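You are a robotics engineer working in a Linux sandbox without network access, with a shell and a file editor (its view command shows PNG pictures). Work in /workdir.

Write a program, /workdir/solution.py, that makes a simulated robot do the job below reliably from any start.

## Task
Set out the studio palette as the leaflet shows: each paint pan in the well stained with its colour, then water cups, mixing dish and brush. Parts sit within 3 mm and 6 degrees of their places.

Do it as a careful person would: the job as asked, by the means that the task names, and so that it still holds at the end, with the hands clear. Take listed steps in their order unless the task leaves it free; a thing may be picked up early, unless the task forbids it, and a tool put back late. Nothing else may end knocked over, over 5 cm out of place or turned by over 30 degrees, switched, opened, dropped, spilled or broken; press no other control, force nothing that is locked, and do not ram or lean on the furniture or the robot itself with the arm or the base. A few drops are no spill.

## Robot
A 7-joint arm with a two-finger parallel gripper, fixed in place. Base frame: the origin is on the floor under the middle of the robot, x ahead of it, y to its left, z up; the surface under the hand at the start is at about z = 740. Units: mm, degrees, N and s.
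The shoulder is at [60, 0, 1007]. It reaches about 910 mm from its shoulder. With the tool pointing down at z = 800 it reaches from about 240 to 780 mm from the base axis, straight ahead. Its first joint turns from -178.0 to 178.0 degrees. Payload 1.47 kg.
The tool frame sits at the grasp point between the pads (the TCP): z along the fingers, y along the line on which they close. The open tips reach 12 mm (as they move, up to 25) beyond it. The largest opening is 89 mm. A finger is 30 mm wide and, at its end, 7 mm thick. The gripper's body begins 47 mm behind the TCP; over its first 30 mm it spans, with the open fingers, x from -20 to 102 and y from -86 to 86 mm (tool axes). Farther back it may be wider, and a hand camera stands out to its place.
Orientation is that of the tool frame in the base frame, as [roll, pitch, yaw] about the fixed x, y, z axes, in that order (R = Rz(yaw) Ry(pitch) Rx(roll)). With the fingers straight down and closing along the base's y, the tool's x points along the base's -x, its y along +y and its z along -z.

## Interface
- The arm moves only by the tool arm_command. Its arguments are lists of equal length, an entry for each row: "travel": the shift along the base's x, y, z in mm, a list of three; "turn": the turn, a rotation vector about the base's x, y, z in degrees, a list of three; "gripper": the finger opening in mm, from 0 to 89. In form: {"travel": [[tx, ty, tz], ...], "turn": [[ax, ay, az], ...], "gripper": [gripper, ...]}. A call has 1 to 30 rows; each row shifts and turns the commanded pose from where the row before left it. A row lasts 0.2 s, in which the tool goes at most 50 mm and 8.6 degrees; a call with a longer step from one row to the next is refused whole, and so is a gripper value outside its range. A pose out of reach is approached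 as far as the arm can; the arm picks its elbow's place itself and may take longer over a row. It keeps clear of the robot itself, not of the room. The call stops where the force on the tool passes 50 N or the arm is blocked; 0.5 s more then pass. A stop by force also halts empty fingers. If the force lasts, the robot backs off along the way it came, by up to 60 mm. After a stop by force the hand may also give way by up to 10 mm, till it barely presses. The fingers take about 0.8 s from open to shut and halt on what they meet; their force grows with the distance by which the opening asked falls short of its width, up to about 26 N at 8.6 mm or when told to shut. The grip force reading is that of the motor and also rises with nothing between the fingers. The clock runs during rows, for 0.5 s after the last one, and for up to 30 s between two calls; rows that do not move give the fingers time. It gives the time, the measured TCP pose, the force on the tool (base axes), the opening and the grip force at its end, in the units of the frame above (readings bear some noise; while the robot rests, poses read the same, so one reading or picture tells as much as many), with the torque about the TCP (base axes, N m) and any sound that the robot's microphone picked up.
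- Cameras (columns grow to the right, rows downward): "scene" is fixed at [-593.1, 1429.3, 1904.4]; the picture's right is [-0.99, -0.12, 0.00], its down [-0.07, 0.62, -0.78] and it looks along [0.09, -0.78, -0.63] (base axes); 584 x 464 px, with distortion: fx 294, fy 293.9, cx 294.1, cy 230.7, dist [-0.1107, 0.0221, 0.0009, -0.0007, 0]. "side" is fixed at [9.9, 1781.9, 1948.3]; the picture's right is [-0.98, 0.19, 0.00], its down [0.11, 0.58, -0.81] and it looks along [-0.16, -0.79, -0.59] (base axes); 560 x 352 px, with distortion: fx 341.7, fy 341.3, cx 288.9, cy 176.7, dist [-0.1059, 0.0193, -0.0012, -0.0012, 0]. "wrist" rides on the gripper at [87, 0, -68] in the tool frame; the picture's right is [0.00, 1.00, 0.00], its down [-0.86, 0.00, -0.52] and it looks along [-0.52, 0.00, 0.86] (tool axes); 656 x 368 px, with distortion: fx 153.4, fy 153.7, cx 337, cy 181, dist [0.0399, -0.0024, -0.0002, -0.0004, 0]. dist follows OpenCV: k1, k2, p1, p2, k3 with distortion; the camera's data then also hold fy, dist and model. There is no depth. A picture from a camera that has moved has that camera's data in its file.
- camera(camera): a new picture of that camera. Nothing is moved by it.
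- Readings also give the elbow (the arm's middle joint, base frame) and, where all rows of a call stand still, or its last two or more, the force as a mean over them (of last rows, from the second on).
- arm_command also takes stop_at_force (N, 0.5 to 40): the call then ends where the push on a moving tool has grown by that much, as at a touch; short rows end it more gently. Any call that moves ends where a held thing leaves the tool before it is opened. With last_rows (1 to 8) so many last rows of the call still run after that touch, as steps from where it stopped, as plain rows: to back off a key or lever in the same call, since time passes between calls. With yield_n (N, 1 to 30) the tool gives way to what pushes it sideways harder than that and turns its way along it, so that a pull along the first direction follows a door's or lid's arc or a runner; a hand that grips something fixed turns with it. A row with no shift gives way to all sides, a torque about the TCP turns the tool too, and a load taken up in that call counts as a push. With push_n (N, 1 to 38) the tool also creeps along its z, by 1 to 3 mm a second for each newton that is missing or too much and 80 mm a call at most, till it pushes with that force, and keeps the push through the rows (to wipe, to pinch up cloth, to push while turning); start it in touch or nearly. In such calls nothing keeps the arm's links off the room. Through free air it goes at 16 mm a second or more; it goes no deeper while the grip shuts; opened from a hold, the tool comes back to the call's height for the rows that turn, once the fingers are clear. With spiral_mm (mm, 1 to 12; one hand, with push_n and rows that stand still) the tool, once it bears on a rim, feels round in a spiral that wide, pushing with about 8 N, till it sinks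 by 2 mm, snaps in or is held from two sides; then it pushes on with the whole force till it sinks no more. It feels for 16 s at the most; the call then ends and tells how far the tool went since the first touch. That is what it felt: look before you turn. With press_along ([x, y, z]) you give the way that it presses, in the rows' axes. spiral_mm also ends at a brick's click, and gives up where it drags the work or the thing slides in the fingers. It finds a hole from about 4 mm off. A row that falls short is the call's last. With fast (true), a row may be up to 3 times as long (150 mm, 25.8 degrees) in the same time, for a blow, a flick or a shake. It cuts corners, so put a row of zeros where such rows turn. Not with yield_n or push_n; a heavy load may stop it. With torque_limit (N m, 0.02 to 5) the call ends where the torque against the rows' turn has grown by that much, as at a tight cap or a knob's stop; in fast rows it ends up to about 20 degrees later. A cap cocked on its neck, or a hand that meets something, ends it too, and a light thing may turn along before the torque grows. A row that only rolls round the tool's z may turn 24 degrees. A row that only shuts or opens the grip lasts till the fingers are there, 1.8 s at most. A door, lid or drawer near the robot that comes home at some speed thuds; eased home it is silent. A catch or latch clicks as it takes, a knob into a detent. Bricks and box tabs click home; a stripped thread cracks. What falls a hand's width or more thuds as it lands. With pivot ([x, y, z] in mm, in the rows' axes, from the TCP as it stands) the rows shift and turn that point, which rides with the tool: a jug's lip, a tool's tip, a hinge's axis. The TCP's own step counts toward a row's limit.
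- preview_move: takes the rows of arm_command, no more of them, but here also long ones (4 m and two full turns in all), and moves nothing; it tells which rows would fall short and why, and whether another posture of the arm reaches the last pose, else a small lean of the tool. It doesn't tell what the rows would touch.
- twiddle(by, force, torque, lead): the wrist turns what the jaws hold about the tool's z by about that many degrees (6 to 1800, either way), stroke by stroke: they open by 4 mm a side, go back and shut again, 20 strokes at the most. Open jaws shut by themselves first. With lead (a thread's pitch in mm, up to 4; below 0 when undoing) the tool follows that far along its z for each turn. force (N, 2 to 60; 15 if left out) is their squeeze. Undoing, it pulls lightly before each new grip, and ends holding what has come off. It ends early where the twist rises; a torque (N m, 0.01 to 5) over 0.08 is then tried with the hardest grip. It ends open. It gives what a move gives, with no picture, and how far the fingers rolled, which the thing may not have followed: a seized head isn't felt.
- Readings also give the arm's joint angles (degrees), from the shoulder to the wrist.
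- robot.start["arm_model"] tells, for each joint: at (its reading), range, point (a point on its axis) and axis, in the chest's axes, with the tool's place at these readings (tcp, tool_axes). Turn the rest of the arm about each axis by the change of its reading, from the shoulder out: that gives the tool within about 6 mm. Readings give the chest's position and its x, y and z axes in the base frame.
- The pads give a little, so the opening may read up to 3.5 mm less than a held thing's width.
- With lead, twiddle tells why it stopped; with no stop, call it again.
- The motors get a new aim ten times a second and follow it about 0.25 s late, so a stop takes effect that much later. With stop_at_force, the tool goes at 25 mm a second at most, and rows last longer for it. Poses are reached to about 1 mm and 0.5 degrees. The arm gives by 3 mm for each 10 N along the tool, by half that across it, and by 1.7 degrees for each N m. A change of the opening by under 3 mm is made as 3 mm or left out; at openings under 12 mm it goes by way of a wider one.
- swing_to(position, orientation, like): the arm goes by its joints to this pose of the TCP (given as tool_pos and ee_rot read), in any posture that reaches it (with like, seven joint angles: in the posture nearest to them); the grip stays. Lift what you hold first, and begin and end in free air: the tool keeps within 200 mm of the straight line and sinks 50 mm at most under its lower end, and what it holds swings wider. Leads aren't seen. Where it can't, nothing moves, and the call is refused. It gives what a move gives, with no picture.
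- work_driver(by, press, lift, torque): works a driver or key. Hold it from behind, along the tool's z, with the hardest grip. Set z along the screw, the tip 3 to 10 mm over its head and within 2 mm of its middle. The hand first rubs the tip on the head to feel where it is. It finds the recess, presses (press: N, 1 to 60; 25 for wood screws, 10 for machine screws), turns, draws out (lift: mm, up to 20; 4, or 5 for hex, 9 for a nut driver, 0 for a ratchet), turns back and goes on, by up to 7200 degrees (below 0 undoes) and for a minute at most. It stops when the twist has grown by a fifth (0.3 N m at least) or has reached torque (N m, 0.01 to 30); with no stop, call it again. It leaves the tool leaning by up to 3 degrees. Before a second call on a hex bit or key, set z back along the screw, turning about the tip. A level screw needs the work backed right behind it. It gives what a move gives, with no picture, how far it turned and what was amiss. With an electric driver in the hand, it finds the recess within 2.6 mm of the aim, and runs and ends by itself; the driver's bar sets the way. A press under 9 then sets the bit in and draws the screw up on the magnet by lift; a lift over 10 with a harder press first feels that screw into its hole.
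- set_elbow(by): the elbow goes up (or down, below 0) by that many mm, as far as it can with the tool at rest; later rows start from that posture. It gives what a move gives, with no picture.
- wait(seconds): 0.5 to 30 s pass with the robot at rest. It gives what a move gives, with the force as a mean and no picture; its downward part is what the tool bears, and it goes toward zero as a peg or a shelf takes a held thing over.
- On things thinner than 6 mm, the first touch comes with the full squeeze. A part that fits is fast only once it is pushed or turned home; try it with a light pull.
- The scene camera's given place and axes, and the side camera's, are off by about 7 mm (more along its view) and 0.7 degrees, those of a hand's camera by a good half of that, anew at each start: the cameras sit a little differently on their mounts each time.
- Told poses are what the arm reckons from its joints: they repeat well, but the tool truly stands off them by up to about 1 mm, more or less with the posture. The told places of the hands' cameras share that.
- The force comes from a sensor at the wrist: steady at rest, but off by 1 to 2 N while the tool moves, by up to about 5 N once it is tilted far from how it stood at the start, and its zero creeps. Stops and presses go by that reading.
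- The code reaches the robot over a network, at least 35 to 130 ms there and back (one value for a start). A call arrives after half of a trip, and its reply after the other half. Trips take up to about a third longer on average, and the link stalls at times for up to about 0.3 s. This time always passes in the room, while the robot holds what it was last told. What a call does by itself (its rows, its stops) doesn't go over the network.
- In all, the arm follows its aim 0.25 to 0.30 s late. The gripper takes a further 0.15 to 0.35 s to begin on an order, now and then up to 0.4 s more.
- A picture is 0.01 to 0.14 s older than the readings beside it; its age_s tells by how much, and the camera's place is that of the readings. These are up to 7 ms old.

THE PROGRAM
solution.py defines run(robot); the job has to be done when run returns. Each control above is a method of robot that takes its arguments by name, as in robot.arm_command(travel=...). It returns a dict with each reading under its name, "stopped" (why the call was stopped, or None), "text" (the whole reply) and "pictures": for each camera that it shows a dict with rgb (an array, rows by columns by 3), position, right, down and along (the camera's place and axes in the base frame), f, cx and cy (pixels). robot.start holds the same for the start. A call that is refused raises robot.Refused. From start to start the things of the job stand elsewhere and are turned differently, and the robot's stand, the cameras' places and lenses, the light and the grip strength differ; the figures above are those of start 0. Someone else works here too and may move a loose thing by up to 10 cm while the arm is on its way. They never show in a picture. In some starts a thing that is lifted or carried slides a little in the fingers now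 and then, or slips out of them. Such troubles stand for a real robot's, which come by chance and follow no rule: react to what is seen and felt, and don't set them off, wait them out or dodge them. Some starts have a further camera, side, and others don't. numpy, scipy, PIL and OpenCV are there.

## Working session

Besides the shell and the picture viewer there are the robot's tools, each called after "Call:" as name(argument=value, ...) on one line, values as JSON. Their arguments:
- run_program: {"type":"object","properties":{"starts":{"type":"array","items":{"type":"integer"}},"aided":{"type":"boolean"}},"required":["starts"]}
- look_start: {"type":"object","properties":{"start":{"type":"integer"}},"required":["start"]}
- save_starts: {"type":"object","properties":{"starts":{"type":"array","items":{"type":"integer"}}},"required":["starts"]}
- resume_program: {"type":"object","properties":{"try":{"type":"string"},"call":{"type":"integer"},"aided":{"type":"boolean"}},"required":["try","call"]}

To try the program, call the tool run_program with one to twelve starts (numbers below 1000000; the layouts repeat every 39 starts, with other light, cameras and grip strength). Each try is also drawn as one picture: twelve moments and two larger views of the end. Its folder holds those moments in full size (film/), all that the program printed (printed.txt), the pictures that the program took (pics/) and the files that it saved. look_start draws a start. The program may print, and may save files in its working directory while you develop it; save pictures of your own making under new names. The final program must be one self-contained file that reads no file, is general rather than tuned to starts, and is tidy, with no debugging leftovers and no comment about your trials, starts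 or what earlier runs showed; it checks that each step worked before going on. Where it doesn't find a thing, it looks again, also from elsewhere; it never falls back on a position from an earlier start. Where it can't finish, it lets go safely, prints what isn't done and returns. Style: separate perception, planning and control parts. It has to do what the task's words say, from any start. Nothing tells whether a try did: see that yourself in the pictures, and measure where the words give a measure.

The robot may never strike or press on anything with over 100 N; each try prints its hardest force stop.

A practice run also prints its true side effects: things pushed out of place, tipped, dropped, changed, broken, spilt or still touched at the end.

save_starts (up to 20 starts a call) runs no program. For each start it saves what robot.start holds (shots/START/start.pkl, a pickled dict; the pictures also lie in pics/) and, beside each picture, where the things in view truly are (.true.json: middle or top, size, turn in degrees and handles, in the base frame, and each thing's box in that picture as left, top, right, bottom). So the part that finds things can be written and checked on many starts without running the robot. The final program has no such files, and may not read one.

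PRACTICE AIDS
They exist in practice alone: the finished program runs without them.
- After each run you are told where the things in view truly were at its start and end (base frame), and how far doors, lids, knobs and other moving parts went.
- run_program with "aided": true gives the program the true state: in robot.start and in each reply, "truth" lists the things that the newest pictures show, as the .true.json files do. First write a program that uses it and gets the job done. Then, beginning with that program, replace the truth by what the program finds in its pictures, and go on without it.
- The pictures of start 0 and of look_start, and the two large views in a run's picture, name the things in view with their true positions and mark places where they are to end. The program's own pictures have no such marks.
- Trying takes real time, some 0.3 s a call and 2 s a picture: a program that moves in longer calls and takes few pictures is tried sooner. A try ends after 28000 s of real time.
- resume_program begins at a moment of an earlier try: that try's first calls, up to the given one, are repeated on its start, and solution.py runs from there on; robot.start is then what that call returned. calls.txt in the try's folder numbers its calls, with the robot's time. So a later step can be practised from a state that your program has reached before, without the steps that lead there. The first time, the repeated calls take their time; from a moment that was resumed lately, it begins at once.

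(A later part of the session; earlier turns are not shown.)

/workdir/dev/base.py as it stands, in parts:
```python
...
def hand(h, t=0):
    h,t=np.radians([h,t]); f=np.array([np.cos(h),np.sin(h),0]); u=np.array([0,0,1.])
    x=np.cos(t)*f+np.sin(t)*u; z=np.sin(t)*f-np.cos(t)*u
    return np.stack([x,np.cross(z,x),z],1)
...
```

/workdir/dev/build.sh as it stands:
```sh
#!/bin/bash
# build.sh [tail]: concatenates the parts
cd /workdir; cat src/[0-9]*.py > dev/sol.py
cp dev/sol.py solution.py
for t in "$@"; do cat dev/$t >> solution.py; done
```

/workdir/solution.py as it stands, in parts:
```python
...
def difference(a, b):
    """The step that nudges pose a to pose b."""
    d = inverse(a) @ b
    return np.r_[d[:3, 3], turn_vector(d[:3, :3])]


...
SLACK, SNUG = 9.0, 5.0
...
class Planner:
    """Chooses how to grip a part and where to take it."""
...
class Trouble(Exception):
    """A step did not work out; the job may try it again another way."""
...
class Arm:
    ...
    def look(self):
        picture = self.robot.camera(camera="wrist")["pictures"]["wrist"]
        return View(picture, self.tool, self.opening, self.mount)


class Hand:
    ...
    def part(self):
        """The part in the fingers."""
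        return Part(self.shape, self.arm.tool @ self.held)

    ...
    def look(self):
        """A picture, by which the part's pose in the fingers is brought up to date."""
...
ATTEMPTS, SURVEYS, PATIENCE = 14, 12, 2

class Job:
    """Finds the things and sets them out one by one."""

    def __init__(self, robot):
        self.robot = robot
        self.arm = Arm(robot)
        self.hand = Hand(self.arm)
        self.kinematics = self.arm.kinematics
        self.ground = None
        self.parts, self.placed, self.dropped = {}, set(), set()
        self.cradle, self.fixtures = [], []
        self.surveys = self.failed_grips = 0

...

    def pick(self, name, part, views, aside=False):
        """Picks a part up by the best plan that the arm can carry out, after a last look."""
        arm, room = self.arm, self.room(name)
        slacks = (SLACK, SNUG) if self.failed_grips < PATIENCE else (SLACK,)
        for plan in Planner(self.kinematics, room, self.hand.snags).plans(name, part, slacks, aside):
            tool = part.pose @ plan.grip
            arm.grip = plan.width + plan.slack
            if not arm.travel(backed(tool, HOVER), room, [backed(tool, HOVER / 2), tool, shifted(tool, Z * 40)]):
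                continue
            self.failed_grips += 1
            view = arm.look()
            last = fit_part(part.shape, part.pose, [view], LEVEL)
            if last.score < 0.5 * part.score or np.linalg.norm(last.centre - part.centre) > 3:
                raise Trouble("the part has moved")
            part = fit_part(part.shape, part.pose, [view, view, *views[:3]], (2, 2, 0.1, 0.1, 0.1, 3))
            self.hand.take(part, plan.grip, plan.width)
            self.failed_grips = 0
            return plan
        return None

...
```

View /workdir/view/a.png

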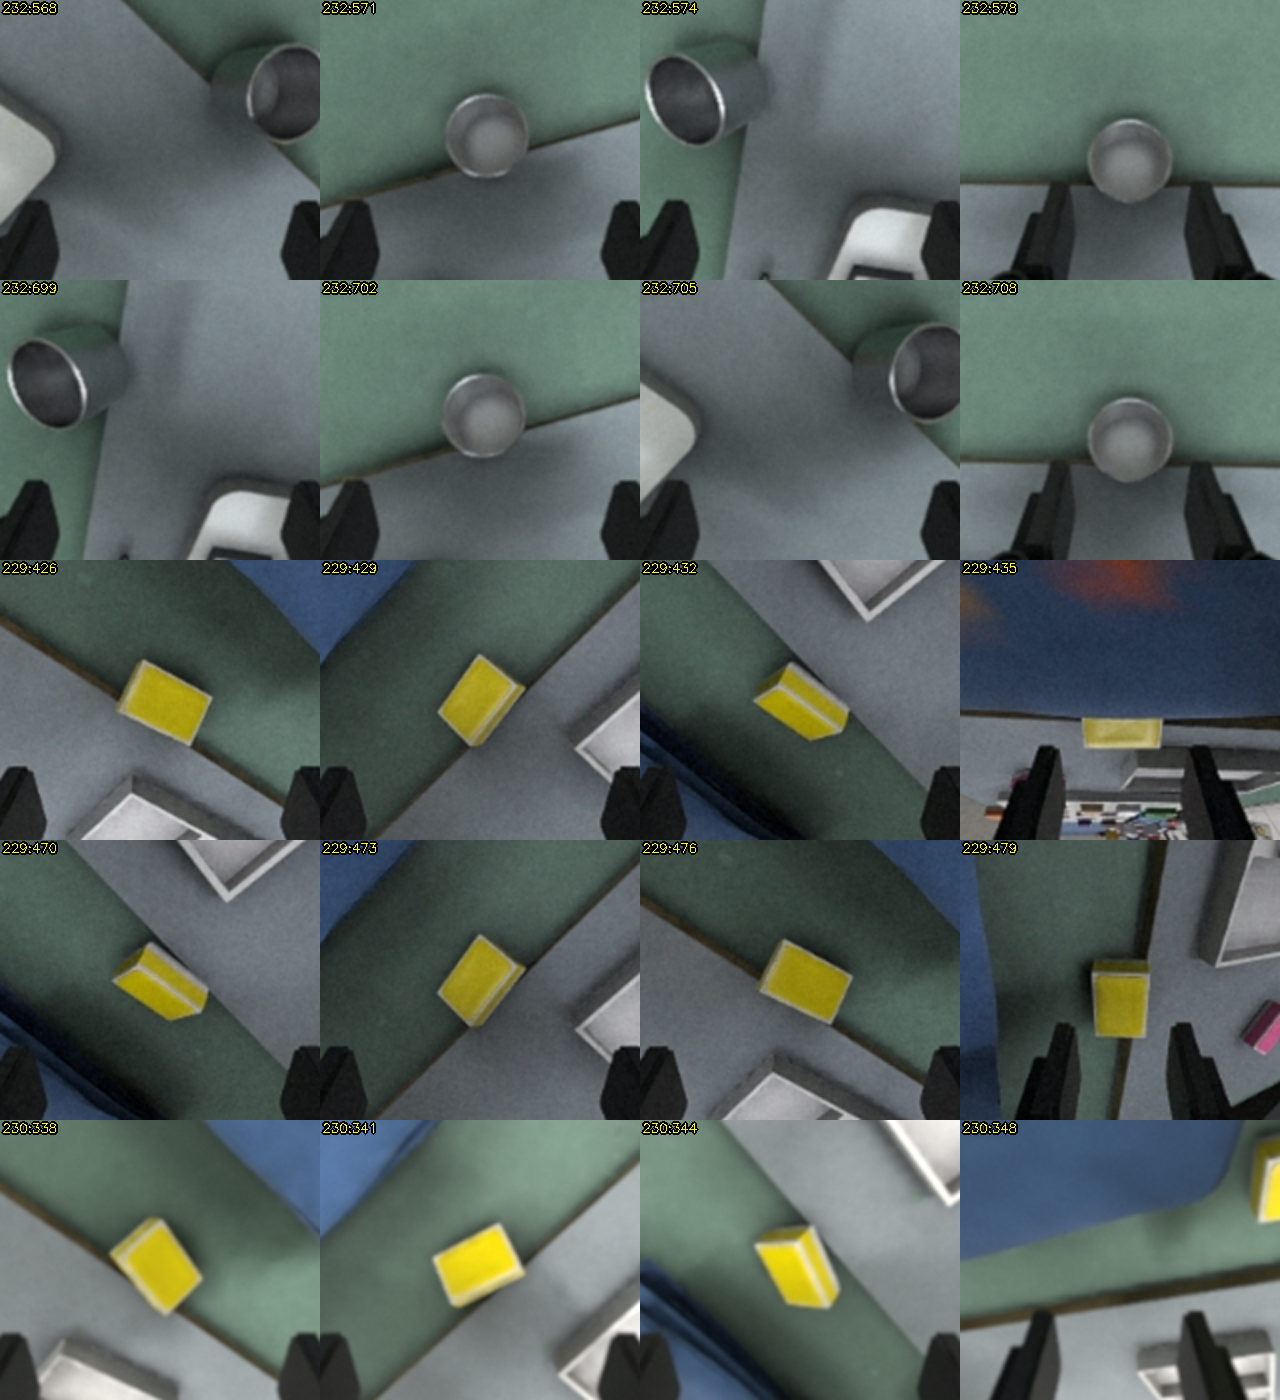

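```bash
cd /workdir && sed -n '/^Snag\|^Plan = /p' solution.py && sed -n '/^class Planner/,/^# Control/p' solution.py; cat dev/log.py | head -70
```

```text
Plan = collections.namedtuple("Plan", "cost grip width slack release home")
Snag = collections.namedtuple("Snag", "aim closing height")
class Planner:
    """Chooses how to grip a part and where to take it."""

    def __init__(self, kinematics, room, snags=()):
        self.kinematics, self.room, self.snags = kinematics, room, snags

    def _awkwardness(self, tool):
        return (abs(self.kinematics.spin(tool)) / 150) ** 4

    def _in_reach(self, tool, **wrist):
        poses = tool, backed(tool, 35), shifted(tool, Z * 50)
        return all(self.kinematics.posture(t, **wrist) is not None for t in poses)

    def homings(self, name, grip, width):
        """The hand's poses that put a part in its place, with their costs."""
        palette = self.room.ground.palette
        for angle in range(0, 360, 15 if SHAPES[name].is_round else 180):
            home = HOMES[name] @ pose(rotation=turn(Z * angle))
            tool = palette @ home @ grip
            lean = angle_between(tool[:3, 2], -Z)
            if lean < 31:
                outward = unit(home[:3, 3] * (1, 1, 0)) @ (home @ grip)[:3, 0]
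                yield ((lean / 20) ** 2 + self._awkwardness(tool) + 0.3 * outward
                       + self.room.risk(tool, width, Z)), tool, home

    def _set_down_spots(self, part):
        spots, space = self.room.free_spots(part.shape.radius + 22)
        reach = np.linalg.norm((spots - self.kinematics.shoulder)[:, :2], axis=1)
        cost = (np.abs(reach - 480) / 80) ** 2 - np.minimum(space, 70) / 15 \
            + np.linalg.norm(spots - part.centre, axis=1) / 250
        chosen = []
        for spot in spots[np.argsort(cost)]:
            if len(chosen) < 3 and all(np.linalg.norm(spot - other) > 60 for other in chosen):
                chosen.append(spot)
        return chosen

    def set_downs(self, part, grip, width, spots=None):
        """The hand's poses that leave a part on the mat the right way up, or nearer to it."""
        shape, held = part.shape, inverse(grip)
        leans = []
        for lean in range(-20, 61, 5):
            tilt = angle_between(hand_axes(0, lean) @ held[:3, 2], Z)
            off = abs(tilt - 90) if shape is BRUSH else tilt
            if off <= RIGHTING[shape.kind] + 0.1:
                leans.append((off / 20 + (lean / 45) ** 2, lean))
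            elif part.tilt > 135 and 80 < tilt < 106:
                leans.append((3 + abs(tilt - 90) / 20 + (lean / 45) ** 2 + width / -20, lean))
        for rank, spot in enumerate(spots or self._set_down_spots(part)):
            for (cost, lean), aside in itertools.product(sorted(leans)[:3], (0, -40, 40, -65, 65, -90, 90)):
                rotation = hand_axes(self.kinematics.azimuth(spot) + aside, lean) @ held[:3, :3]
                yield self._on_the_mat(shape, spot, rotation, grip, width, cost + rank / 3 + abs(aside) / 100)

    def shifts(self, part, grip, width, spots=None):
        """The hand's poses that leave a part as it lies, but where there is room and an easy reach."""
        for rank, spot in enumerate(spots or self._set_down_spots(part)):
            for aside in (0, -40, 40):
                angle = self.kinematics.azimuth(spot) - self.kinematics.azimuth(part.centre) + aside
                rotation = turn(Z * angle) @ part.pose[:3, :3]
                yield self._on_the_mat(part.shape, spot, rotation, grip, width, rank / 3 + abs(aside) / 100)

    def _on_the_mat(self, shape, spot, rotation, grip, width, cost):
        tool = pose(spot - Z * (shape.skin @ rotation[2]).min(), rotation) @ grip
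        return cost + self.room.risk(tool, width, -tool[:3, 2]), tool, None

    def pushes(self, brush):
        """The first and last poses of shut fingers that push a brush along the palette's edge, past its corner."""
        palette = self.room.ground.palette
        (x, y, z), handle = carry(inverse(palette), brush.centre), brush.pose[:3, 2] @ palette[:3, 0]
        y = max(y, PALETTE_HIGH[1] + 11.5) if y > 0 else min(y, PALETTE_LOW[1] - 11.5)
        outward = self.kinematics.azimuth(brush.centre)
        axes = hand_axes(outward + wrap(bearing(palette[:3, 0]) - outward, 180))
        for side in (handle, -handle) if abs(handle) > 0.98 else ():
            first, last = (pose(carry(palette, (along, y, z + tip_reach(0) - 3)), axes)
                           for along in (x + side * (BRUSH.radius + 22), -side * (PALETTE_HIGH[0] - 45)))
            if (all(self.room.clearance(tool, 0, self.room.snug) > 0.7 for tool in between(first, last, 15))
                    and self._in_reach(first) and self._in_reach(last)):
                yield first, last

    def _would_snag(self, tool, width):
        aim = carry(tool, Z * tip_reach(width))
        return any(np.linalg.norm((aim - snag.aim)[:2]) < 5.5 and abs(tool[:3, 1] @ snag.closing) > 0.9
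                   and lowest_point(tool, width) < snag.height + 1 for snag in self.snags)

    def _picks(self, part, slack):
        """The grips that there is room for, the best first. Less is known of the ground far from the palette."""
        picks = []
        for cost, grip, width in grips(part, slack < SLACK):
            tool = part.pose @ grip
            cost += self.room.risk(tool, width, -tool[:3, 2], slack)
            if cost < np.inf and not self._would_snag(tool, width):
                outward = unit(part.centre - self.room.hub)[:2] @ (carry(tool, Z * tip_reach(width)) - part.centre)[:2]
                picks.append((cost + self._awkwardness(tool) + outward / 50, grip, width))
        return cheapest(picks)

    def _best_plans(self, part, picks, slack, ends):
        """The few best plans that join a grip to one of its ends."""
        plans, tried = [], 0
        for cost, grip, width in picks:
            options = cheapest(ends(grip, width))
            if options and self._in_reach(part.pose @ grip, bend=-90):
                cost += 0 if self._in_reach(part.pose @ grip) else 2
                reached = (end for end in options if self._in_reach(end[1]))
                plans += [Plan(cost + more, grip, width, slack, tool, home)
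                          for more, tool, home in itertools.islice(reached, 1)]
                tried += 1
            if tried >= 12:
                break
        return cheapest(plans)[:4]

    def plans(self, name, part, slacks, aside=False):
        """Ways to take a part home, the best first, and then ways to set it down for a new grip."""
        spots = self._set_down_spots(part)
        for slack in slacks:
            picks = self._picks(part, slack)
            for ends in (lambda grip, width: self.homings(name, grip, width),
                         lambda grip, width: self.set_downs(part, grip, width, spots),
                         lambda grip, width: self.shifts(part, grip, width, spots))[aside:]:
                yield from self._best_plans(part, picks, slack, ends)
# =============================================================================
# Control


BUDGET = [1100, 3300]


class _Logged:
    def __init__(s, robot):
        import time
        s._r = robot; s.start = robot.start; s.Refused = robot.Refused; s.last = robot.start
        s.n = 0; s.shots = []; s.truth = robot.start.get('truth'); s.f = open('log.txt', 'w'); s.t0 = time.time(); s.tag = ''

    def note(s, *a):
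        print(*a, file=s.f, flush=True)

    def __getattr__(s, name):
        import time, pickle
        def call(**k):
            s.n += 1
            if s.n > BUDGET[0] or time.time() - s.t0 > BUDGET[1]: raise RuntimeError('dev budget')
            opts = {a: b for a, b in k.items() if a not in ('travel', 'turn', 'gripper', 'position', 'orientation', 'like')}
            try:
                r = getattr(s._r, name)(**k)
            except s.Refused as e:
                s.note('  #%d' % s.n, name, 'REFUSED', e); raise
            if r.get('truth'): s.truth = r['truth']
            if name == 'camera':
                d = dict(r['pictures'][k['camera']]); d.update(tool_pos=s.last['tool_pos'], ee_rot=s.last['ee_rot'], width=s.last['width'], truth=r.get('truth'), tag=s.tag, call=s.n)
                d['rgb'] = cv2.imencode('.png', d['rgb'])[1]
                with open('shots.pkl', 'ab') as f: pickle.dump(d, f)
                s.note('  #%d shot %d %s' % (s.n, len(s.shots), s.tag)); s.shots.append(1)
            elif name == 'preview_move':
                if 'short' in r['text']: s.note('  #%d' % s.n, r['text'][:200])
            else:
                s.last = r
                extra = [l for l in r['text'].split('\n') if l.split(':')[0] not in ('time', 'tool_pos', 'ee_rot', 'contact_force', 'wrist_torque', 'width', 'gripper_force', 'joint angles', 'elbow', 'chest position', 'chest axes') and not l.startswith('joints allow')]
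                s.note('  #%d %.0fs' % (s.n, time.time() - s.t0), name[:5], len(k.get('travel', [])), opts or '', r['tool_pos'], r['ee_rot'], 'F', r['contact_force'], 'w', r['width'], r['gripper_force'], 'q', [round(a) for a in r['joint angles']], ' '.join(extra)[:260])
            return r
        return call
```

```bash
cd /workdir && cp -r src src_035 && cp solution.py dev/solution_035.py && ls src && python - <<'EOF'
import glob
f=[g for g in glob.glob('/workdir/src/[0-9]*.py') if 'class Job' in open(g).read()][0]
s=open(f).read()
def sub(a,b):
    global s
    assert s.count(a)==1,a
    s=s.replace(a,b)
sub("        self.cradle, self.fixtures = [], []\n","        self.cradle, self.fixtures, self.misses = [], [], []\n")
sub('''    def pick(self, name, part, views, aside=False):
        """Picks a part up by the best plan that the arm can carry out, after a last look."""
        arm, room = self.arm, self.room(name)
        slacks = (SLACK, SNUG) if self.failed_grips < PATIENCE else (SLACK,)
        for plan in Planner(self.kinematics, room, self.hand.snags).plans(name, part, slacks, aside):
''','''    def plans_for(self, name, part, room, aside):
        """The plans for a part, the best first; grips from which a last look has missed it come last."""
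        slacks = (SLACK, SNUG) if self.failed_grips < PATIENCE else (SLACK,)
        plans = Planner(self.kinematics, room, self.hand.snags).plans(name, part, slacks, aside)
        misses = [tool for tool, centre in self.misses if np.linalg.norm(centre - part.centre) < 5]

        def times_missed(plan):
            return sum(np.linalg.norm(difference(tool, part.pose @ plan.grip)[3:]) < 25 for tool in misses)

        return sorted(plans, key=times_missed) if misses else plans

    def pick(self, name, part, views, aside=False):
        """Picks a part up by the best plan that the arm can carry out, after a last look."""
        arm, room = self.arm, self.room(name)
        for plan in self.plans_for(name, part, room, aside):
''')
sub('''                raise Trouble("the part has moved")
''','''                self.misses.append((tool, part.centre))
                raise Trouble("the part does not show where it was")
''')
open(f,'w').write(s)
EOF
dev/build.sh; diff dev/solution_035.py solution.py; awk 'length>120' solution.py | wc -l; grep -n "^def grips" -A32 solution.py; grep -n "^class Kinematics" -A16 solution.py; grep -n "^class Ground" -A22 solution.py; sed -n '/^class Arm/,/+25p/p' solution.py | head -24
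```

```text
00_head.py
10_shapes.py
15_solids.py
20_view.py
25_ground.py
30_parts.py
40_kinematics.py
50_grips.py
60_arm.py
65_hand.py
70_job.py
1945c1945
<         self.cradle, self.fixtures = [], []
---
>         self.cradle, self.fixtures, self.misses = [], [], []
2183a2184,2194
>     def plans_for(self, name, part, room, aside):
>         """The plans for a part, the best first; grips from which a last look has missed it come last."""
>         slacks = (SLACK, SNUG) if self.failed_grips < PATIENCE else (SLACK,)
>         plans = Planner(self.kinematics, room, self.hand.snags).plans(name, part, slacks, aside)
>         misses = [tool for tool, centre in self.misses if np.linalg.norm(centre - part.centre) < 5]
> 
>         def times_missed(plan):
>             return sum(np.linalg.norm(difference(tool, part.pose @ plan.grip)[3:]) < 25 for tool in misses)
> 
>         return sorted(plans, key=times_missed) if misses else plans
> 
2187,2188c2198
<         slacks = (SLACK, SNUG) if self.failed_grips < PATIENCE else (SLACK,)
<         for plan in Planner(self.kinematics, room, self.hand.snags).plans(name, part, slacks, aside):
---
>         for plan in self.plans_for(name, part, room, aside):
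2197c2207,2208
<                 raise Trouble("the part has moved")
---
>                 self.misses.append((tool, part.centre))
>                 raise Trouble("the part does not show where it was")
0
1527:def grips(part, cramped=False):
1528-    """Ways to hold a part: cost, the tool's pose in the part's frame and the width held.
1529-
1530-    Where it is cramped, it may also be held off its middle or by its very top.
1531-    """
1532-    shape, kind = part.shape, part.shape.kind
1533-    if shape.is_round:
1534-        closings = [(way, 2 * shape.half[0]) for way in ring(1, 0, 24)[0]]
1535-    else:
1536-        widths = list(zip((X, Y, Z), PAN_SIZE)) if kind == "pan" else [(X, TAB_SIZE[0])]
1537-        closings = [(side * way, width) for way, width in widths for side in (-1, 1)]
1538-    middles, depths = GRIPS[kind]
1539-    offsets = (0.0,)
1540-    if cramped and kind == "pan":
1541-        offsets, depths = (0.0, -7.0, 7.0, -14.0, 14.0), (*depths, (-2.7, 0.8), (-9.0, 1.2))
1542-    elif cramped and kind == "cup":
1543-        middles = (0.0, -7.0, 7.0, -13.0, 13.0)
1544-    elif cramped and kind == "brush":
1545-        middles, depths = (0.0, *range(-66, 67, 12)), (*depths, (2.5, 0.9), (0.6, 2.5))
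1546-    for (closing, width), pitch in itertools.product(closings, range(-180, 180, 15)):
1547-        along = turn(closing * pitch) @ (X if closing[2] else -Z)
1548-        axes = np.array([np.cross(closing, along), closing, along]).T
1549-        lean = angle_between(part.pose[:3, :3] @ along, -Z)
1550-        if lean > 62 or abs(part.pose[2, :3] @ closing) > 0.7:
1551-            continue
1552-        for middle, (depth, cost), offset in itertools.product(middles, depths, offsets):
1553-            grip = pose(Z * middle + along * (depth - tip_reach(width)) + axes[:, 0] * offset, axes)
1554-            if kind == "pan":
1555-                holds = pad_area(shape, grip, width) > (70 if cramped else 140)
1556-            elif kind == "dish":
1557-                holds = lowest_point(grip, width) > shape.rings[0, 0, 2] + 0.7
1558-            else:
1559-                holds = depth > 0 or abs(along[2]) > 0.7
1311:class Kinematics:
1312-    """The arm's chain, from the model that the robot gives at the start."""
1313-
1314-    def __init__(self, start):
1315-        model = start["arm_model"]
1316-        chest = pose(start["chest position"], np.array(start["chest axes"], float).T)
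1317-        self.zero = np.array(model["at"], float)
1318-        self.limits = np.array(model["range"], float)
1319-        self.points = carry(chest, model["point"])
1320-        self.axes = unit(np.array(model["axis"], float) @ chest[:3, :3].T)
1321-        self.tool = pose(carry(chest, model["tcp"]), reading_pose(start)[:3, :3])
1322-        self.shoulder = self.points[1]
1323-
1324-    def forward(self, joints):
1325-        """The tool's pose and how it changes with each joint (per degree)."""
1326-        chain, points, axes = np.eye(4), [], []
1327-        for point, axis, angle in zip(self.points, self.axes, joints - self.zero):
692:class Ground:
693-    """The heights of table, mat and palette, and of the tall things that stand behind them.
694-
695-    Its maps keep the frame that the palette had when they were made.
696-    """
697-
698-    LOW, HIGH = np.array([-700, -400]), np.array([700, 500])
699-
700-    def __init__(self, palette, views=None):
701-        """Without pictures, all that lies well behind the palette counts as tall."""
702-        self.frame = self.palette = palette
703-        self.bare = np.full((self.HIGH - self.LOW)[::-1], TABLE_LEVEL, np.float32)
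704-        if views:
705-            self.mat_low, self.mat_high = self._mat_outline(views)
706-            self.tall = self._tall_things(views)
707-            white = np.median(mosaic(views, level_grid(palette, PALETTE_LOW, PALETTE_HIGH, 0, 5))[0], (0, 1))
708-            self.cast = white / white.mean()
709-            self.paint(self.bare, carry(palette, corners((*self.mat_low, 0), (*self.mat_high, 0))), MAT_LEVEL)
710-        else:
711-            self.tall = self.bare.copy()
712-            self.tall[int(PALETTE_HIGH[1] + 115 - self.LOW[1]):] = TALLEST
713-        self.lay_palette(palette)
714-
class Arm:
    """Moves the tool and keeps track of where it is told to be and where it is."""

    def __init__(self, robot):
        self.robot = robot
        self.kinematics = Kinematics(robot.start)
        self.mount = Mount(robot.start["pictures"]["wrist"], reading_pose(robot.start))
        self.grip = OPEN
        self.load = np.zeros((1, 3))
        self._note(robot.start)
        self.aim = self.tool

    def _note(self, reading):
        self.tool = reading_pose(reading)
        self.opening = float(reading["width"])
        self.joints = np.array(reading["joint angles"], float)
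        self.force = np.array(reading["contact_force"], float)

    def _rows(self, poses):
        steps = list(zip([self.aim] + poses, poses))
        return {"travel": [(b[:3, 3] - a[:3, 3]).tolist() for a, b in steps],
                "turn": [turn_vector(b[:3, :3] @ a[:3, :3].T).tolist() for a, b in steps],
                "gripper": [float(self.grip)] * len(poses)}
```

Call:
run_program(starts=[229,232,239,240,241,242,243,244], aided=false)

```text
start 229: the program ran to its end; ended at 955 s after 714 calls; force stops 0; side effects: none; picture: runs/036_start229/film.png
truly, at the start (base frame, mm): green paint pan middle [655.0, 163.0, 759.0], turned 100.0 degrees; teal paint pan middle [513.0, 95.0, 759.0], turned 17.0 degrees; blue paint pan middle [566.0, 17.0, 759.0], turned -169.0 degrees; black paint pan middle [253.0, 532.0, 759.0], turned -22.0 degrees; grey paint pan middle [611.0, 95.0, 759.0], turned 73.0 degrees; brown paint pan middle [168.0, 403.0, 759.0], turned 82.0 degrees; purple paint pan middle [118.0, 312.0, 755.0], turned -31.0 degrees; pink paint pan middle [139.0, 455.0, 759.0], turned 102.0 degrees; red paint pan middle [600.0, 337.0, 759.0], turned -114.0 degrees; orange paint pan middle [258.0, 213.0, 759.0], turned 50.0 degrees; gold paint pan middle [702.0, 112.0, 748.0], turned 142.0 degrees; yellow paint pan middle [77.0, 592.0, 753.0], turned 143.0 degrees; beige paint pan middle [91.0, 508.0, 759.0], turned -139.0 degrees; white paint pan middle [280.0, 149.0, 755.0], turned 125.0 degrees; mixing dish middle [191.0, 583.0, 766.0], turned 45.0 degrees; small water cup middle [576.0, 235.0, 768.0], turned 108.0 degrees
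truly, at the end (base frame, mm): green paint pan middle [350.0, 452.0, 765.0], turned -45.0 degrees; teal paint pan middle [382.0, 419.0, 765.0], turned -45.0 degrees; blue paint pan middle [415.0, 387.0, 765.0], turned -45.0 degrees; black paint pan middle [448.0, 355.0, 765.0], turned -45.0 degrees; grey paint pan middle [480.0, 322.0, 765.0], turned 135.0 degrees; brown paint pan middle [467.0, 266.0, 765.0], turned -135.0 degrees; purple paint pan middle [434.0, 234.0, 765.0], turned 45.0 degrees; pink paint pan middle [378.0, 220.0, 765.0], turned 135.0 degrees; red paint pan middle [346.0, 253.0, 765.0], turned -45.0 degrees; orange paint pan middle [313.0, 285.0, 765.0], turned 135.0 degrees; gold paint pan middle [281.0, 318.0, 765.0], turned 135.0 degrees; yellow paint pan middle [249.0, 350.0, 765.0], turned 135.0 degrees; beige paint pan middle [262.0, 406.0, 765.0], turned -135.0 degrees; white paint pan middle [294.0, 438.0, 765.0], turned 45.0 degrees; mixing dish middle [343.0, 357.0, 772.0], turned -45.0 degrees; small water cup middle [427.0, 308.0, 774.0], turned -163.0 degrees
The palette is set out.

start 232: the program ran to its end; ended at 818 s after 644 calls; force stops 0; side effects: none; picture: runs/036_start232/film.png
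truly, at the start (base frame, mm): green paint pan middle [619.0, 171.0, 759.0], turned 131.0 degrees; teal paint pan middle [777.0, 187.0, 759.0], turned -164.0 degrees; blue paint pan middle [682.0, 221.0, 759.0], turned -68.0 degrees; black paint pan middle [196.0, 414.0, 759.0], turned -89.0 degrees; grey paint pan middle [748.0, 127.0, 759.0], turned 40.0 degrees; brown paint pan middle [284.0, 316.0, 759.0], turned -149.0 degrees; purple paint pan middle [261.0, 672.0, 759.0], turned 71.0 degrees; pink paint pan middle [92.0, 527.0, 756.0], turned -159.0 degrees; red paint pan middle [658.0, 390.0, 759.0], turned 23.0 degrees; orange paint pan middle [510.0, 49.0, 753.0], turned 48.0 degrees; gold paint pan middle [558.0, 114.0, 759.0], turned -101.0 degrees; yellow paint pan middle [152.0, 612.0, 748.0], turned 22.0 degrees; beige paint pan middle [199.0, 643.0, 754.0], turned 171.0 degrees; white paint pan middle [368.0, 223.0, 759.0], turned 21.0 degrees; mixing dish middle [322.0, 598.0, 766.0], turned -41.0 degrees; small water cup middle [742.0, 362.0, 763.0], turned 83.0 degrees
truly, at the end (base frame, mm): green paint pan middle [456.0, 488.0, 765.0], turned 135.0 degrees; teal paint pan middle [488.0, 455.0, 765.0], turned 135.0 degrees; blue paint pan middle [521.0, 423.0, 765.0], turned -45.0 degrees; black paint pan middle [554.0, 390.0, 765.0], turned -45.0 degrees; grey paint pan middle [587.0, 357.0, 765.0], turned 135.0 degrees; brown paint pan middle [573.0, 301.0, 765.0], turned -135.0 degrees; purple paint pan middle [540.0, 269.0, 765.0], turned 45.0 degrees; pink paint pan middle [485.0, 255.0, 765.0], turned 135.0 degrees; red paint pan middle [452.0, 288.0, 765.0], turned -45.0 degrees; orange paint pan middle [419.0, 321.0, 765.0],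 turned 135.0 degrees; gold paint pan middle [387.0, 353.0, 765.0], turned -45.0 degrees; yellow paint pan middle [354.0, 386.0, 765.0], turned -45.0 degrees; beige paint pan middle [368.0, 441.0, 765.0], turned -136.0 degrees; white paint pan middle [400.0, 474.0, 765.0], turned 45.0 degrees; mixing dish middle [449.0, 392.0, 772.0], turned -45.0 degrees; small water cup middle [499.0, 309.0, 774.0], turned 64.0 degrees
The palette is set out.

start 239: the program ran to its end; ended at 880 s after 678 calls; force stops 0; side effects: none; picture: runs/036_start239/film.png
truly, at the start (base frame, mm): green paint pan middle [541.0, 102.0, 748.0], turned -133.0 degrees; teal paint pan middle [390.0, 126.0, 759.0], turned -52.0 degrees; blue paint pan middle [518.0, 159.0, 759.0], turned 46.0 degrees; black paint pan middle [-42.0, 532.0, 759.0], turned -71.0 degrees; grey paint pan middle [589.0, 162.0, 755.0], turned -87.0 degrees; brown paint pan middle [204.0, 684.0, 759.0], turned 122.0 degrees; purple paint pan middle [270.0, 625.0, 759.0], turned -77.0 degrees; pink paint pan middle [105.0, 717.0, 759.0], turned 133.0 degrees; red paint pan middle [332.0, 131.0, 759.0], turned -51.0 degrees; orange paint pan middle [232.0, 233.0, 759.0], turned 59.0 degrees; gold paint pan middle [523.0, 266.0, 759.0], turned -13.0 degrees; yellow paint pan middle [30.0, 627.0, 759.0], turned 117.0 degrees; beige paint pan middle [91.0, 564.0, 759.0], turned 170.0 degrees; white paint pan middle [351.0, 190.0, 759.0], turned -78.0 degrees; mixing dish middle [145.0, 633.0, 766.0], turned -41.0 degrees; small water cup middle [536.0, 465.0, 759.0], turned -42.0 degrees
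truly, at the end (base frame, mm): teal paint pan middle [311.0, 490.0, 765.0], turned -45.0 degrees; blue paint pan middle [344.0, 458.0, 765.0], turned 136.0 degrees; black paint pan middle [377.0, 425.0, 765.0], turned -45.0 degrees; grey paint pan middle [409.0, 393.0, 765.0], turned -45.0 degrees; brown paint pan middle [397.0, 337.0, 765.0], turned -135.0 degrees; purple paint pan middle [364.0, 304.0, 765.0], turned 45.0 degrees; pink paint pan middle [308.0, 291.0, 765.0], turned 135.0 degrees; red paint pan middle [276.0, 323.0, 765.0], turned -45.0 degrees; orange paint pan middle [243.0, 356.0, 765.0], turned 135.0 degrees; gold paint pan middle [210.0, 388.0, 765.0], turned -45.0 degrees; yellow paint pan middle [178.0, 420.0, 765.0], turned 135.0 degrees; beige paint pan middle [192.0, 477.0, 765.0], turned 45.0 degrees; white paint pan middle [223.0, 509.0, 765.0], turned -135.0 degrees; mixing dish middle [273.0, 428.0, 772.0], turned -45.0 degrees; small water cup middle [356.0, 379.0, 774.0], turned -97.0 degrees; small water cup middle [322.0, 345.0, 774.0], turned 107.0 degrees
The palette is set out.

start 240: the program ran to its end; ended at 913 s after 714 calls; force stops 0; side effects: none; picture: runs/036_start240/film.png
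truly, at the start (base frame, mm): green paint pan middle [627.0, 117.0, 748.0], turned 128.0 degrees; teal paint pan middle [666.0, 163.0, 754.0], turned 74.0 degrees; blue paint pan middle [569.0, 100.0, 759.0], turned -97.0 degrees; black paint pan middle [146.0, 406.0, 753.0], turned -7.0 degrees; grey paint pan middle [592.0, 237.0, 759.0], turned 153.0 degrees; brown paint pan middle [16.0, 539.0, 753.0], turned 42.0 degrees; purple paint pan middle [354.0, 682.0, 759.0], turned -113.0 degrees; pink paint pan middle [304.0, 751.0, 759.0], turned -113.0 degrees; red paint pan middle [537.0, 286.0, 759.0], turned -83.0 degrees; orange paint pan middle [437.0, 219.0, 759.0], turned 153.0 degrees; gold paint pan middle [675.0, 299.0, 759.0], turned 36.0 degrees; yellow paint pan middle [116.0, 653.0, 759.0], turned 179.0 degrees; beige paint pan middle [172.0, 592.0, 759.0], turned -54.0 degrees; white paint pan middle [634.0, 439.0, 759.0], turned 124.0 degrees; mixing dish middle [251.0, 668.0, 766.0], turned -41.0 degrees; small water cup middle [361.0, 240.0, 768.0], turned -90.0 degrees
truly, at the end (base frame, mm): green paint pan middle [386.0, 557.0, 765.0], turned 134.0 degrees; teal paint pan middle [417.0, 524.0, 765.0], turned -45.0 degrees; blue paint pan middle [451.0, 491.0, 765.0], turned -45.0 degrees; black paint pan middle [483.0, 459.0, 765.0], turned 134.0 degrees; grey paint pan middle [516.0, 426.0, 765.0], turned -45.0 degrees; brown paint pan middle [501.0, 371.0, 765.0], turned -135.0 degrees; purple paint pan middle [469.0, 338.0, 765.0], turned -135.0 degrees; pink paint pan middle [414.0, 325.0, 765.0], turned 135.0 degrees; red paint pan middle [381.0, 358.0, 765.0], turned -45.0 degrees; orange paint pan middle [348.0, 390.0, 765.0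], turned -45.0 degrees; gold paint pan middle [316.0, 423.0, 765.0], turned 135.0 degrees; yellow paint pan middle [283.0, 455.0, 765.0], turned 135.0 degrees; beige paint pan middle [297.0, 511.0, 765.0], turned -136.0 degrees; white paint pan middle [330.0, 544.0, 765.0], turned 45.0 degrees; mixing dish middle [378.0, 462.0, 772.0], turned -45.0 degrees; small water cup middle [461.0, 413.0, 774.0], turned -15.0 degrees
The palette is set out.

start 241: the program ran to its end; ended at 685 s after 558 calls; force stops 0; side effects: none; picture: runs/036_start241/film.png
truly, at the start (base frame, mm): green paint pan middle [573.0, 39.0, 759.0], turned 75.0 degrees; teal paint pan middle [553.0, -33.0, 759.0], turned -125.0 degrees; blue paint pan middle [689.0, 43.0, 754.0], turned -113.0 degrees; black paint pan middle [269.0, 503.0, 759.0], turned 25.0 degrees; grey paint pan middle [640.0, -8.0, 748.0], turned -48.0 degrees; brown paint pan middle [380.0, 557.0, 759.0], turned 178.0 degrees; purple paint pan middle [244.0, 429.0, 759.0], turned -35.0 degrees; pink paint pan middle [217.0, 237.0, 759.0], turned -90.0 degrees; red paint pan middle [518.0, -83.0, 756.0], turned -39.0 degrees; orange paint pan middle [403.0, 69.0, 759.0], turned 30.0 degrees; gold paint pan middle [592.0, 129.0, 759.0], turned -108.0 degrees; yellow paint pan middle [120.0, 469.0, 759.0], turned 50.0 degrees; beige paint pan middle [172.0, 450.0, 759.0], turned -54.0 degrees; white paint pan middle [596.0, 218.0, 759.0], turned -172.0 degrees; mixing dish middle [210.0, 566.0, 766.0], turned 41.0 degrees; small water cup middle [739.0, 145.0, 768.0], turned 67.0 degrees
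truly, at the end (base frame, mm): green paint pan middle [385.0, 416.0, 765.0], turned -45.0 degrees; teal paint pan middle [418.0, 383.0, 765.0], turned 135.0 degrees; blue paint pan middle [450.0, 351.0, 765.0], turned 135.0 degrees; black paint pan middle [484.0, 319.0, 765.0], turned 135.0 degrees; grey paint pan middle [516.0, 286.0, 765.0], turned 135.0 degrees; brown paint pan middle [501.0, 231.0, 765.0], turned -135.0 degrees; purple paint pan middle [469.0, 198.0, 765.0], turned 45.0 degrees; pink paint pan middle [414.0, 184.0, 765.0], turned -45.0 degrees; red paint pan middle [382.0, 217.0, 765.0], turned -45.0 degrees; orange paint pan middle [349.0, 249.0, 765.0], turned -45.0 degrees; gold paint pan middle [316.0, 282.0, 765.0], turned -46.0 degrees; yellow paint pan middle [284.0, 314.0, 765.0], turned -45.0 degrees; beige paint pan middle [297.0, 371.0, 765.0], turned -135.0 degrees; white paint pan middle [330.0, 402.0, 765.0], turned -135.0 degrees; mixing dish middle [379.0, 322.0, 772.0], turned -45.0 degrees; small water cup middle [463.0, 272.0, 774.0], turned 156.0 degrees
The palette is set out.

start 242: the program ran to its end; ended at 814 s after 632 calls; force stops 0; side effects: none; picture: runs/036_start242/film.png
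truly, at the start (base frame, mm): green paint pan middle [558.0, 279.0, 759.0], turned -135.0 degrees; teal paint pan middle [451.0, 216.0, 759.0], turned 50.0 degrees; blue paint pan middle [583.0, 221.0, 753.0], turned -21.0 degrees; black paint pan middle [93.0, 530.0, 759.0], turned -53.0 degrees; grey paint pan middle [482.0, 293.0, 759.0], turned 64.0 degrees; brown paint pan middle [249.0, 796.0, 759.0], turned -103.0 degrees; purple paint pan middle [145.0, 619.0, 759.0], turned -41.0 degrees; pink paint pan middle [-18.0, 619.0, 759.0], turned -135.0 degrees; red paint pan middle [272.0, 320.0, 759.0], turned 86.0 degrees; orange paint pan middle [371.0, 230.0, 759.0], turned 100.0 degrees; gold paint pan middle [664.0, 293.0, 748.0], turned -49.0 degrees; yellow paint pan middle [60.0, 764.0, 759.0], turned 67.0 degrees; beige paint pan middle [101.0, 663.0, 759.0], turned -54.0 degrees; white paint pan middle [614.0, 483.0, 755.0], turned 10.0 degrees; mixing dish middle [180.0, 739.0, 766.0], turned -41.0 degrees; small water cup middle [648.0, 425.0, 768.0], turned -153.0 degrees
truly, at the end (base frame, mm): green paint pan middle [314.0, 629.0, 765.0], turned 135.0 degrees; teal paint pan middle [348.0, 596.0, 765.0], turned -45.0 degrees; blue paint pan middle [380.0, 563.0, 765.0], turned 135.0 degrees; black paint pan middle [412.0, 531.0, 765.0], turned -45.0 degrees; grey paint pan middle [445.0, 498.0, 765.0], turned 135.0 degrees; brown paint pan middle [431.0, 443.0, 765.0], turned -135.0 degrees; purple paint pan middle [399.0, 410.0, 765.0], turned 45.0 degrees; pink paint pan middle [343.0, 396.0, 765.0], turned 135.0 degrees; red paint pan middle [311.0, 429.0, 765.0], turned 135.0 degrees; orange paint pan middle [278.0, 462.0, 765.0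], turned 135.0 degrees; gold paint pan middle [246.0, 494.0, 765.0], turned -45.0 degrees; yellow paint pan middle [214.0, 527.0, 765.0], turned 135.0 degrees; beige paint pan middle [226.0, 583.0, 765.0], turned -135.0 degrees; white paint pan middle [258.0, 615.0, 765.0], turned 44.0 degrees; mixing dish middle [308.0, 534.0, 772.0], turned -45.0 degrees; small water cup middle [391.0, 484.0, 774.0], turned -63.0 degrees
The palette is set out.

start 243: the program ran to its end; ended at 734 s after 609 calls; force stops 0; side effects: none; picture: runs/036_start243/film.png
truly, at the start (base frame, mm): green paint pan middle [621.0, 81.0, 759.0], turned -149.0 degrees; teal paint pan middle [567.0, 31.0, 759.0], turned 120.0 degrees; blue paint pan middle [612.0, 205.0, 759.0], turned 53.0 degrees; black paint pan middle [340.0, 566.0, 759.0], turned 16.0 degrees; grey paint pan middle [500.0, 70.0, 759.0], turned -76.0 degrees; brown paint pan middle [215.0, 246.0, 759.0], turned 155.0 degrees; purple paint pan middle [146.0, 407.0, 759.0], turned 160.0 degrees; pink paint pan middle [-7.0, 500.0, 756.0], turned 20.0 degrees; red paint pan middle [333.0, 80.0, 753.0], turned 36.0 degrees; orange paint pan middle [255.0, 200.0, 759.0], turned 113.0 degrees; gold paint pan middle [541.0, 145.0, 759.0], turned 114.0 degrees; yellow paint pan middle [88.0, 550.0, 759.0], turned -40.0 degrees; beige paint pan middle [161.0, 499.0, 759.0], turned 122.0 degrees; white paint pan middle [751.0, 220.0, 748.0], turned -130.0 degrees; mixing dish middle [216.0, 562.0, 766.0], turned -41.0 degrees; small water cup middle [552.0, 232.0, 768.0], turned -138.0 degrees
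truly, at the end (base frame, mm): green paint pan middle [350.0, 452.0, 765.0], turned 135.0 degrees; teal paint pan middle [383.0, 419.0, 765.0], turned 135.0 degrees; blue paint pan middle [415.0, 387.0, 765.0], turned 135.0 degrees; black paint pan middle [447.0, 354.0, 765.0], turned 135.0 degrees; grey paint pan middle [480.0, 322.0, 765.0], turned -45.0 degrees; brown paint pan middle [466.0, 266.0, 765.0], turned -135.0 degrees; purple paint pan middle [434.0, 234.0, 765.0], turned -135.0 degrees; pink paint pan middle [379.0, 220.0, 765.0], turned -45.0 degrees; red paint pan middle [346.0, 253.0, 765.0], turned 135.0 degrees; orange paint pan middle [313.0, 285.0, 765.0], turned 135.0 degrees; gold paint pan middle [281.0, 318.0, 765.0], turned 135.0 degrees; yellow paint pan middle [248.0, 350.0, 765.0], turned -45.0 degrees; beige paint pan middle [262.0, 406.0, 765.0], turned 45.0 degrees; white paint pan middle [295.0, 438.0, 765.0], turned -135.0 degrees; mixing dish middle [343.0, 357.0, 772.0], turned -45.0 degrees; small water cup middle [427.0, 308.0, 774.0], turned -48.0 degrees
The palette is set out.

start 244: the program ran to its end; ended at 782 s after 606 calls; force stops 0; side effects: none; picture: runs/036_start244/film.png
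truly, at the start (base frame, mm): green paint pan middle [521.0, 282.0, 759.0], turned -121.0 degrees; teal paint pan middle [441.0, 185.0, 759.0], turned -73.0 degrees; blue paint pan middle [509.0, 62.0, 753.0], turned 133.0 degrees; black paint pan middle [48.0, 539.0, 759.0], turned -45.0 degrees; grey paint pan middle [625.0, 199.0, 755.0], turned 33.0 degrees; brown paint pan middle [100.0, 506.0, 759.0], turned 130.0 degrees; purple paint pan middle [145.0, 548.0, 759.0], turned -41.0 degrees; pink paint pan middle [-30.0, 600.0, 759.0], turned -6.0 degrees; red paint pan middle [578.0, 441.0, 757.0], turned -62.0 degrees; orange paint pan middle [691.0, 296.0, 759.0], turned 75.0 degrees; gold paint pan middle [549.0, 216.0, 759.0], turned 47.0 degrees; yellow paint pan middle [35.0, 668.0, 759.0], turned -78.0 degrees; beige paint pan middle [80.0, 745.0, 754.0], turned -170.0 degrees; white paint pan middle [379.0, 226.0, 759.0], turned 52.0 degrees; mixing dish middle [180.0, 668.0, 766.0], turned -41.0 degrees; small water cup middle [548.0, 371.0, 768.0], turned 135.0 degrees
truly, at the end (base frame, mm): green paint pan middle [315.0, 557.0, 765.0], turned 135.0 degrees; teal paint pan middle [347.0, 525.0, 765.0], turned 135.0 degrees; blue paint pan middle [380.0, 493.0, 765.0], turned -45.0 degrees; black paint pan middle [413.0, 460.0, 765.0], turned -45.0 degrees; grey paint pan middle [444.0, 428.0, 765.0], turned 135.0 degrees; brown paint pan middle [432.0, 372.0, 765.0], turned 45.0 degrees; purple paint pan middle [399.0, 340.0, 765.0], turned 45.0 degrees; pink paint pan middle [343.0, 326.0, 765.0], turned -45.0 degrees; red paint pan middle [311.0, 359.0, 765.0], turned 135.0 degrees; orange paint pan middle [278.0, 391.0, 765.0], turned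 135.0 degrees; gold paint pan middle [245.0, 424.0, 765.0], turned 135.0 degrees; yellow paint pan middle [214.0, 456.0, 765.0], turned -45.0 degrees; beige paint pan middle [227.0, 512.0, 765.0], turned -136.0 degrees; white paint pan middle [259.0, 544.0, 765.0], turned 45.0 degrees; mixing dish middle [308.0, 463.0, 772.0], turned -45.0 degrees; small water cup middle [358.0, 380.0, 774.0], turned 149.0 degrees
The palette is set out.
```

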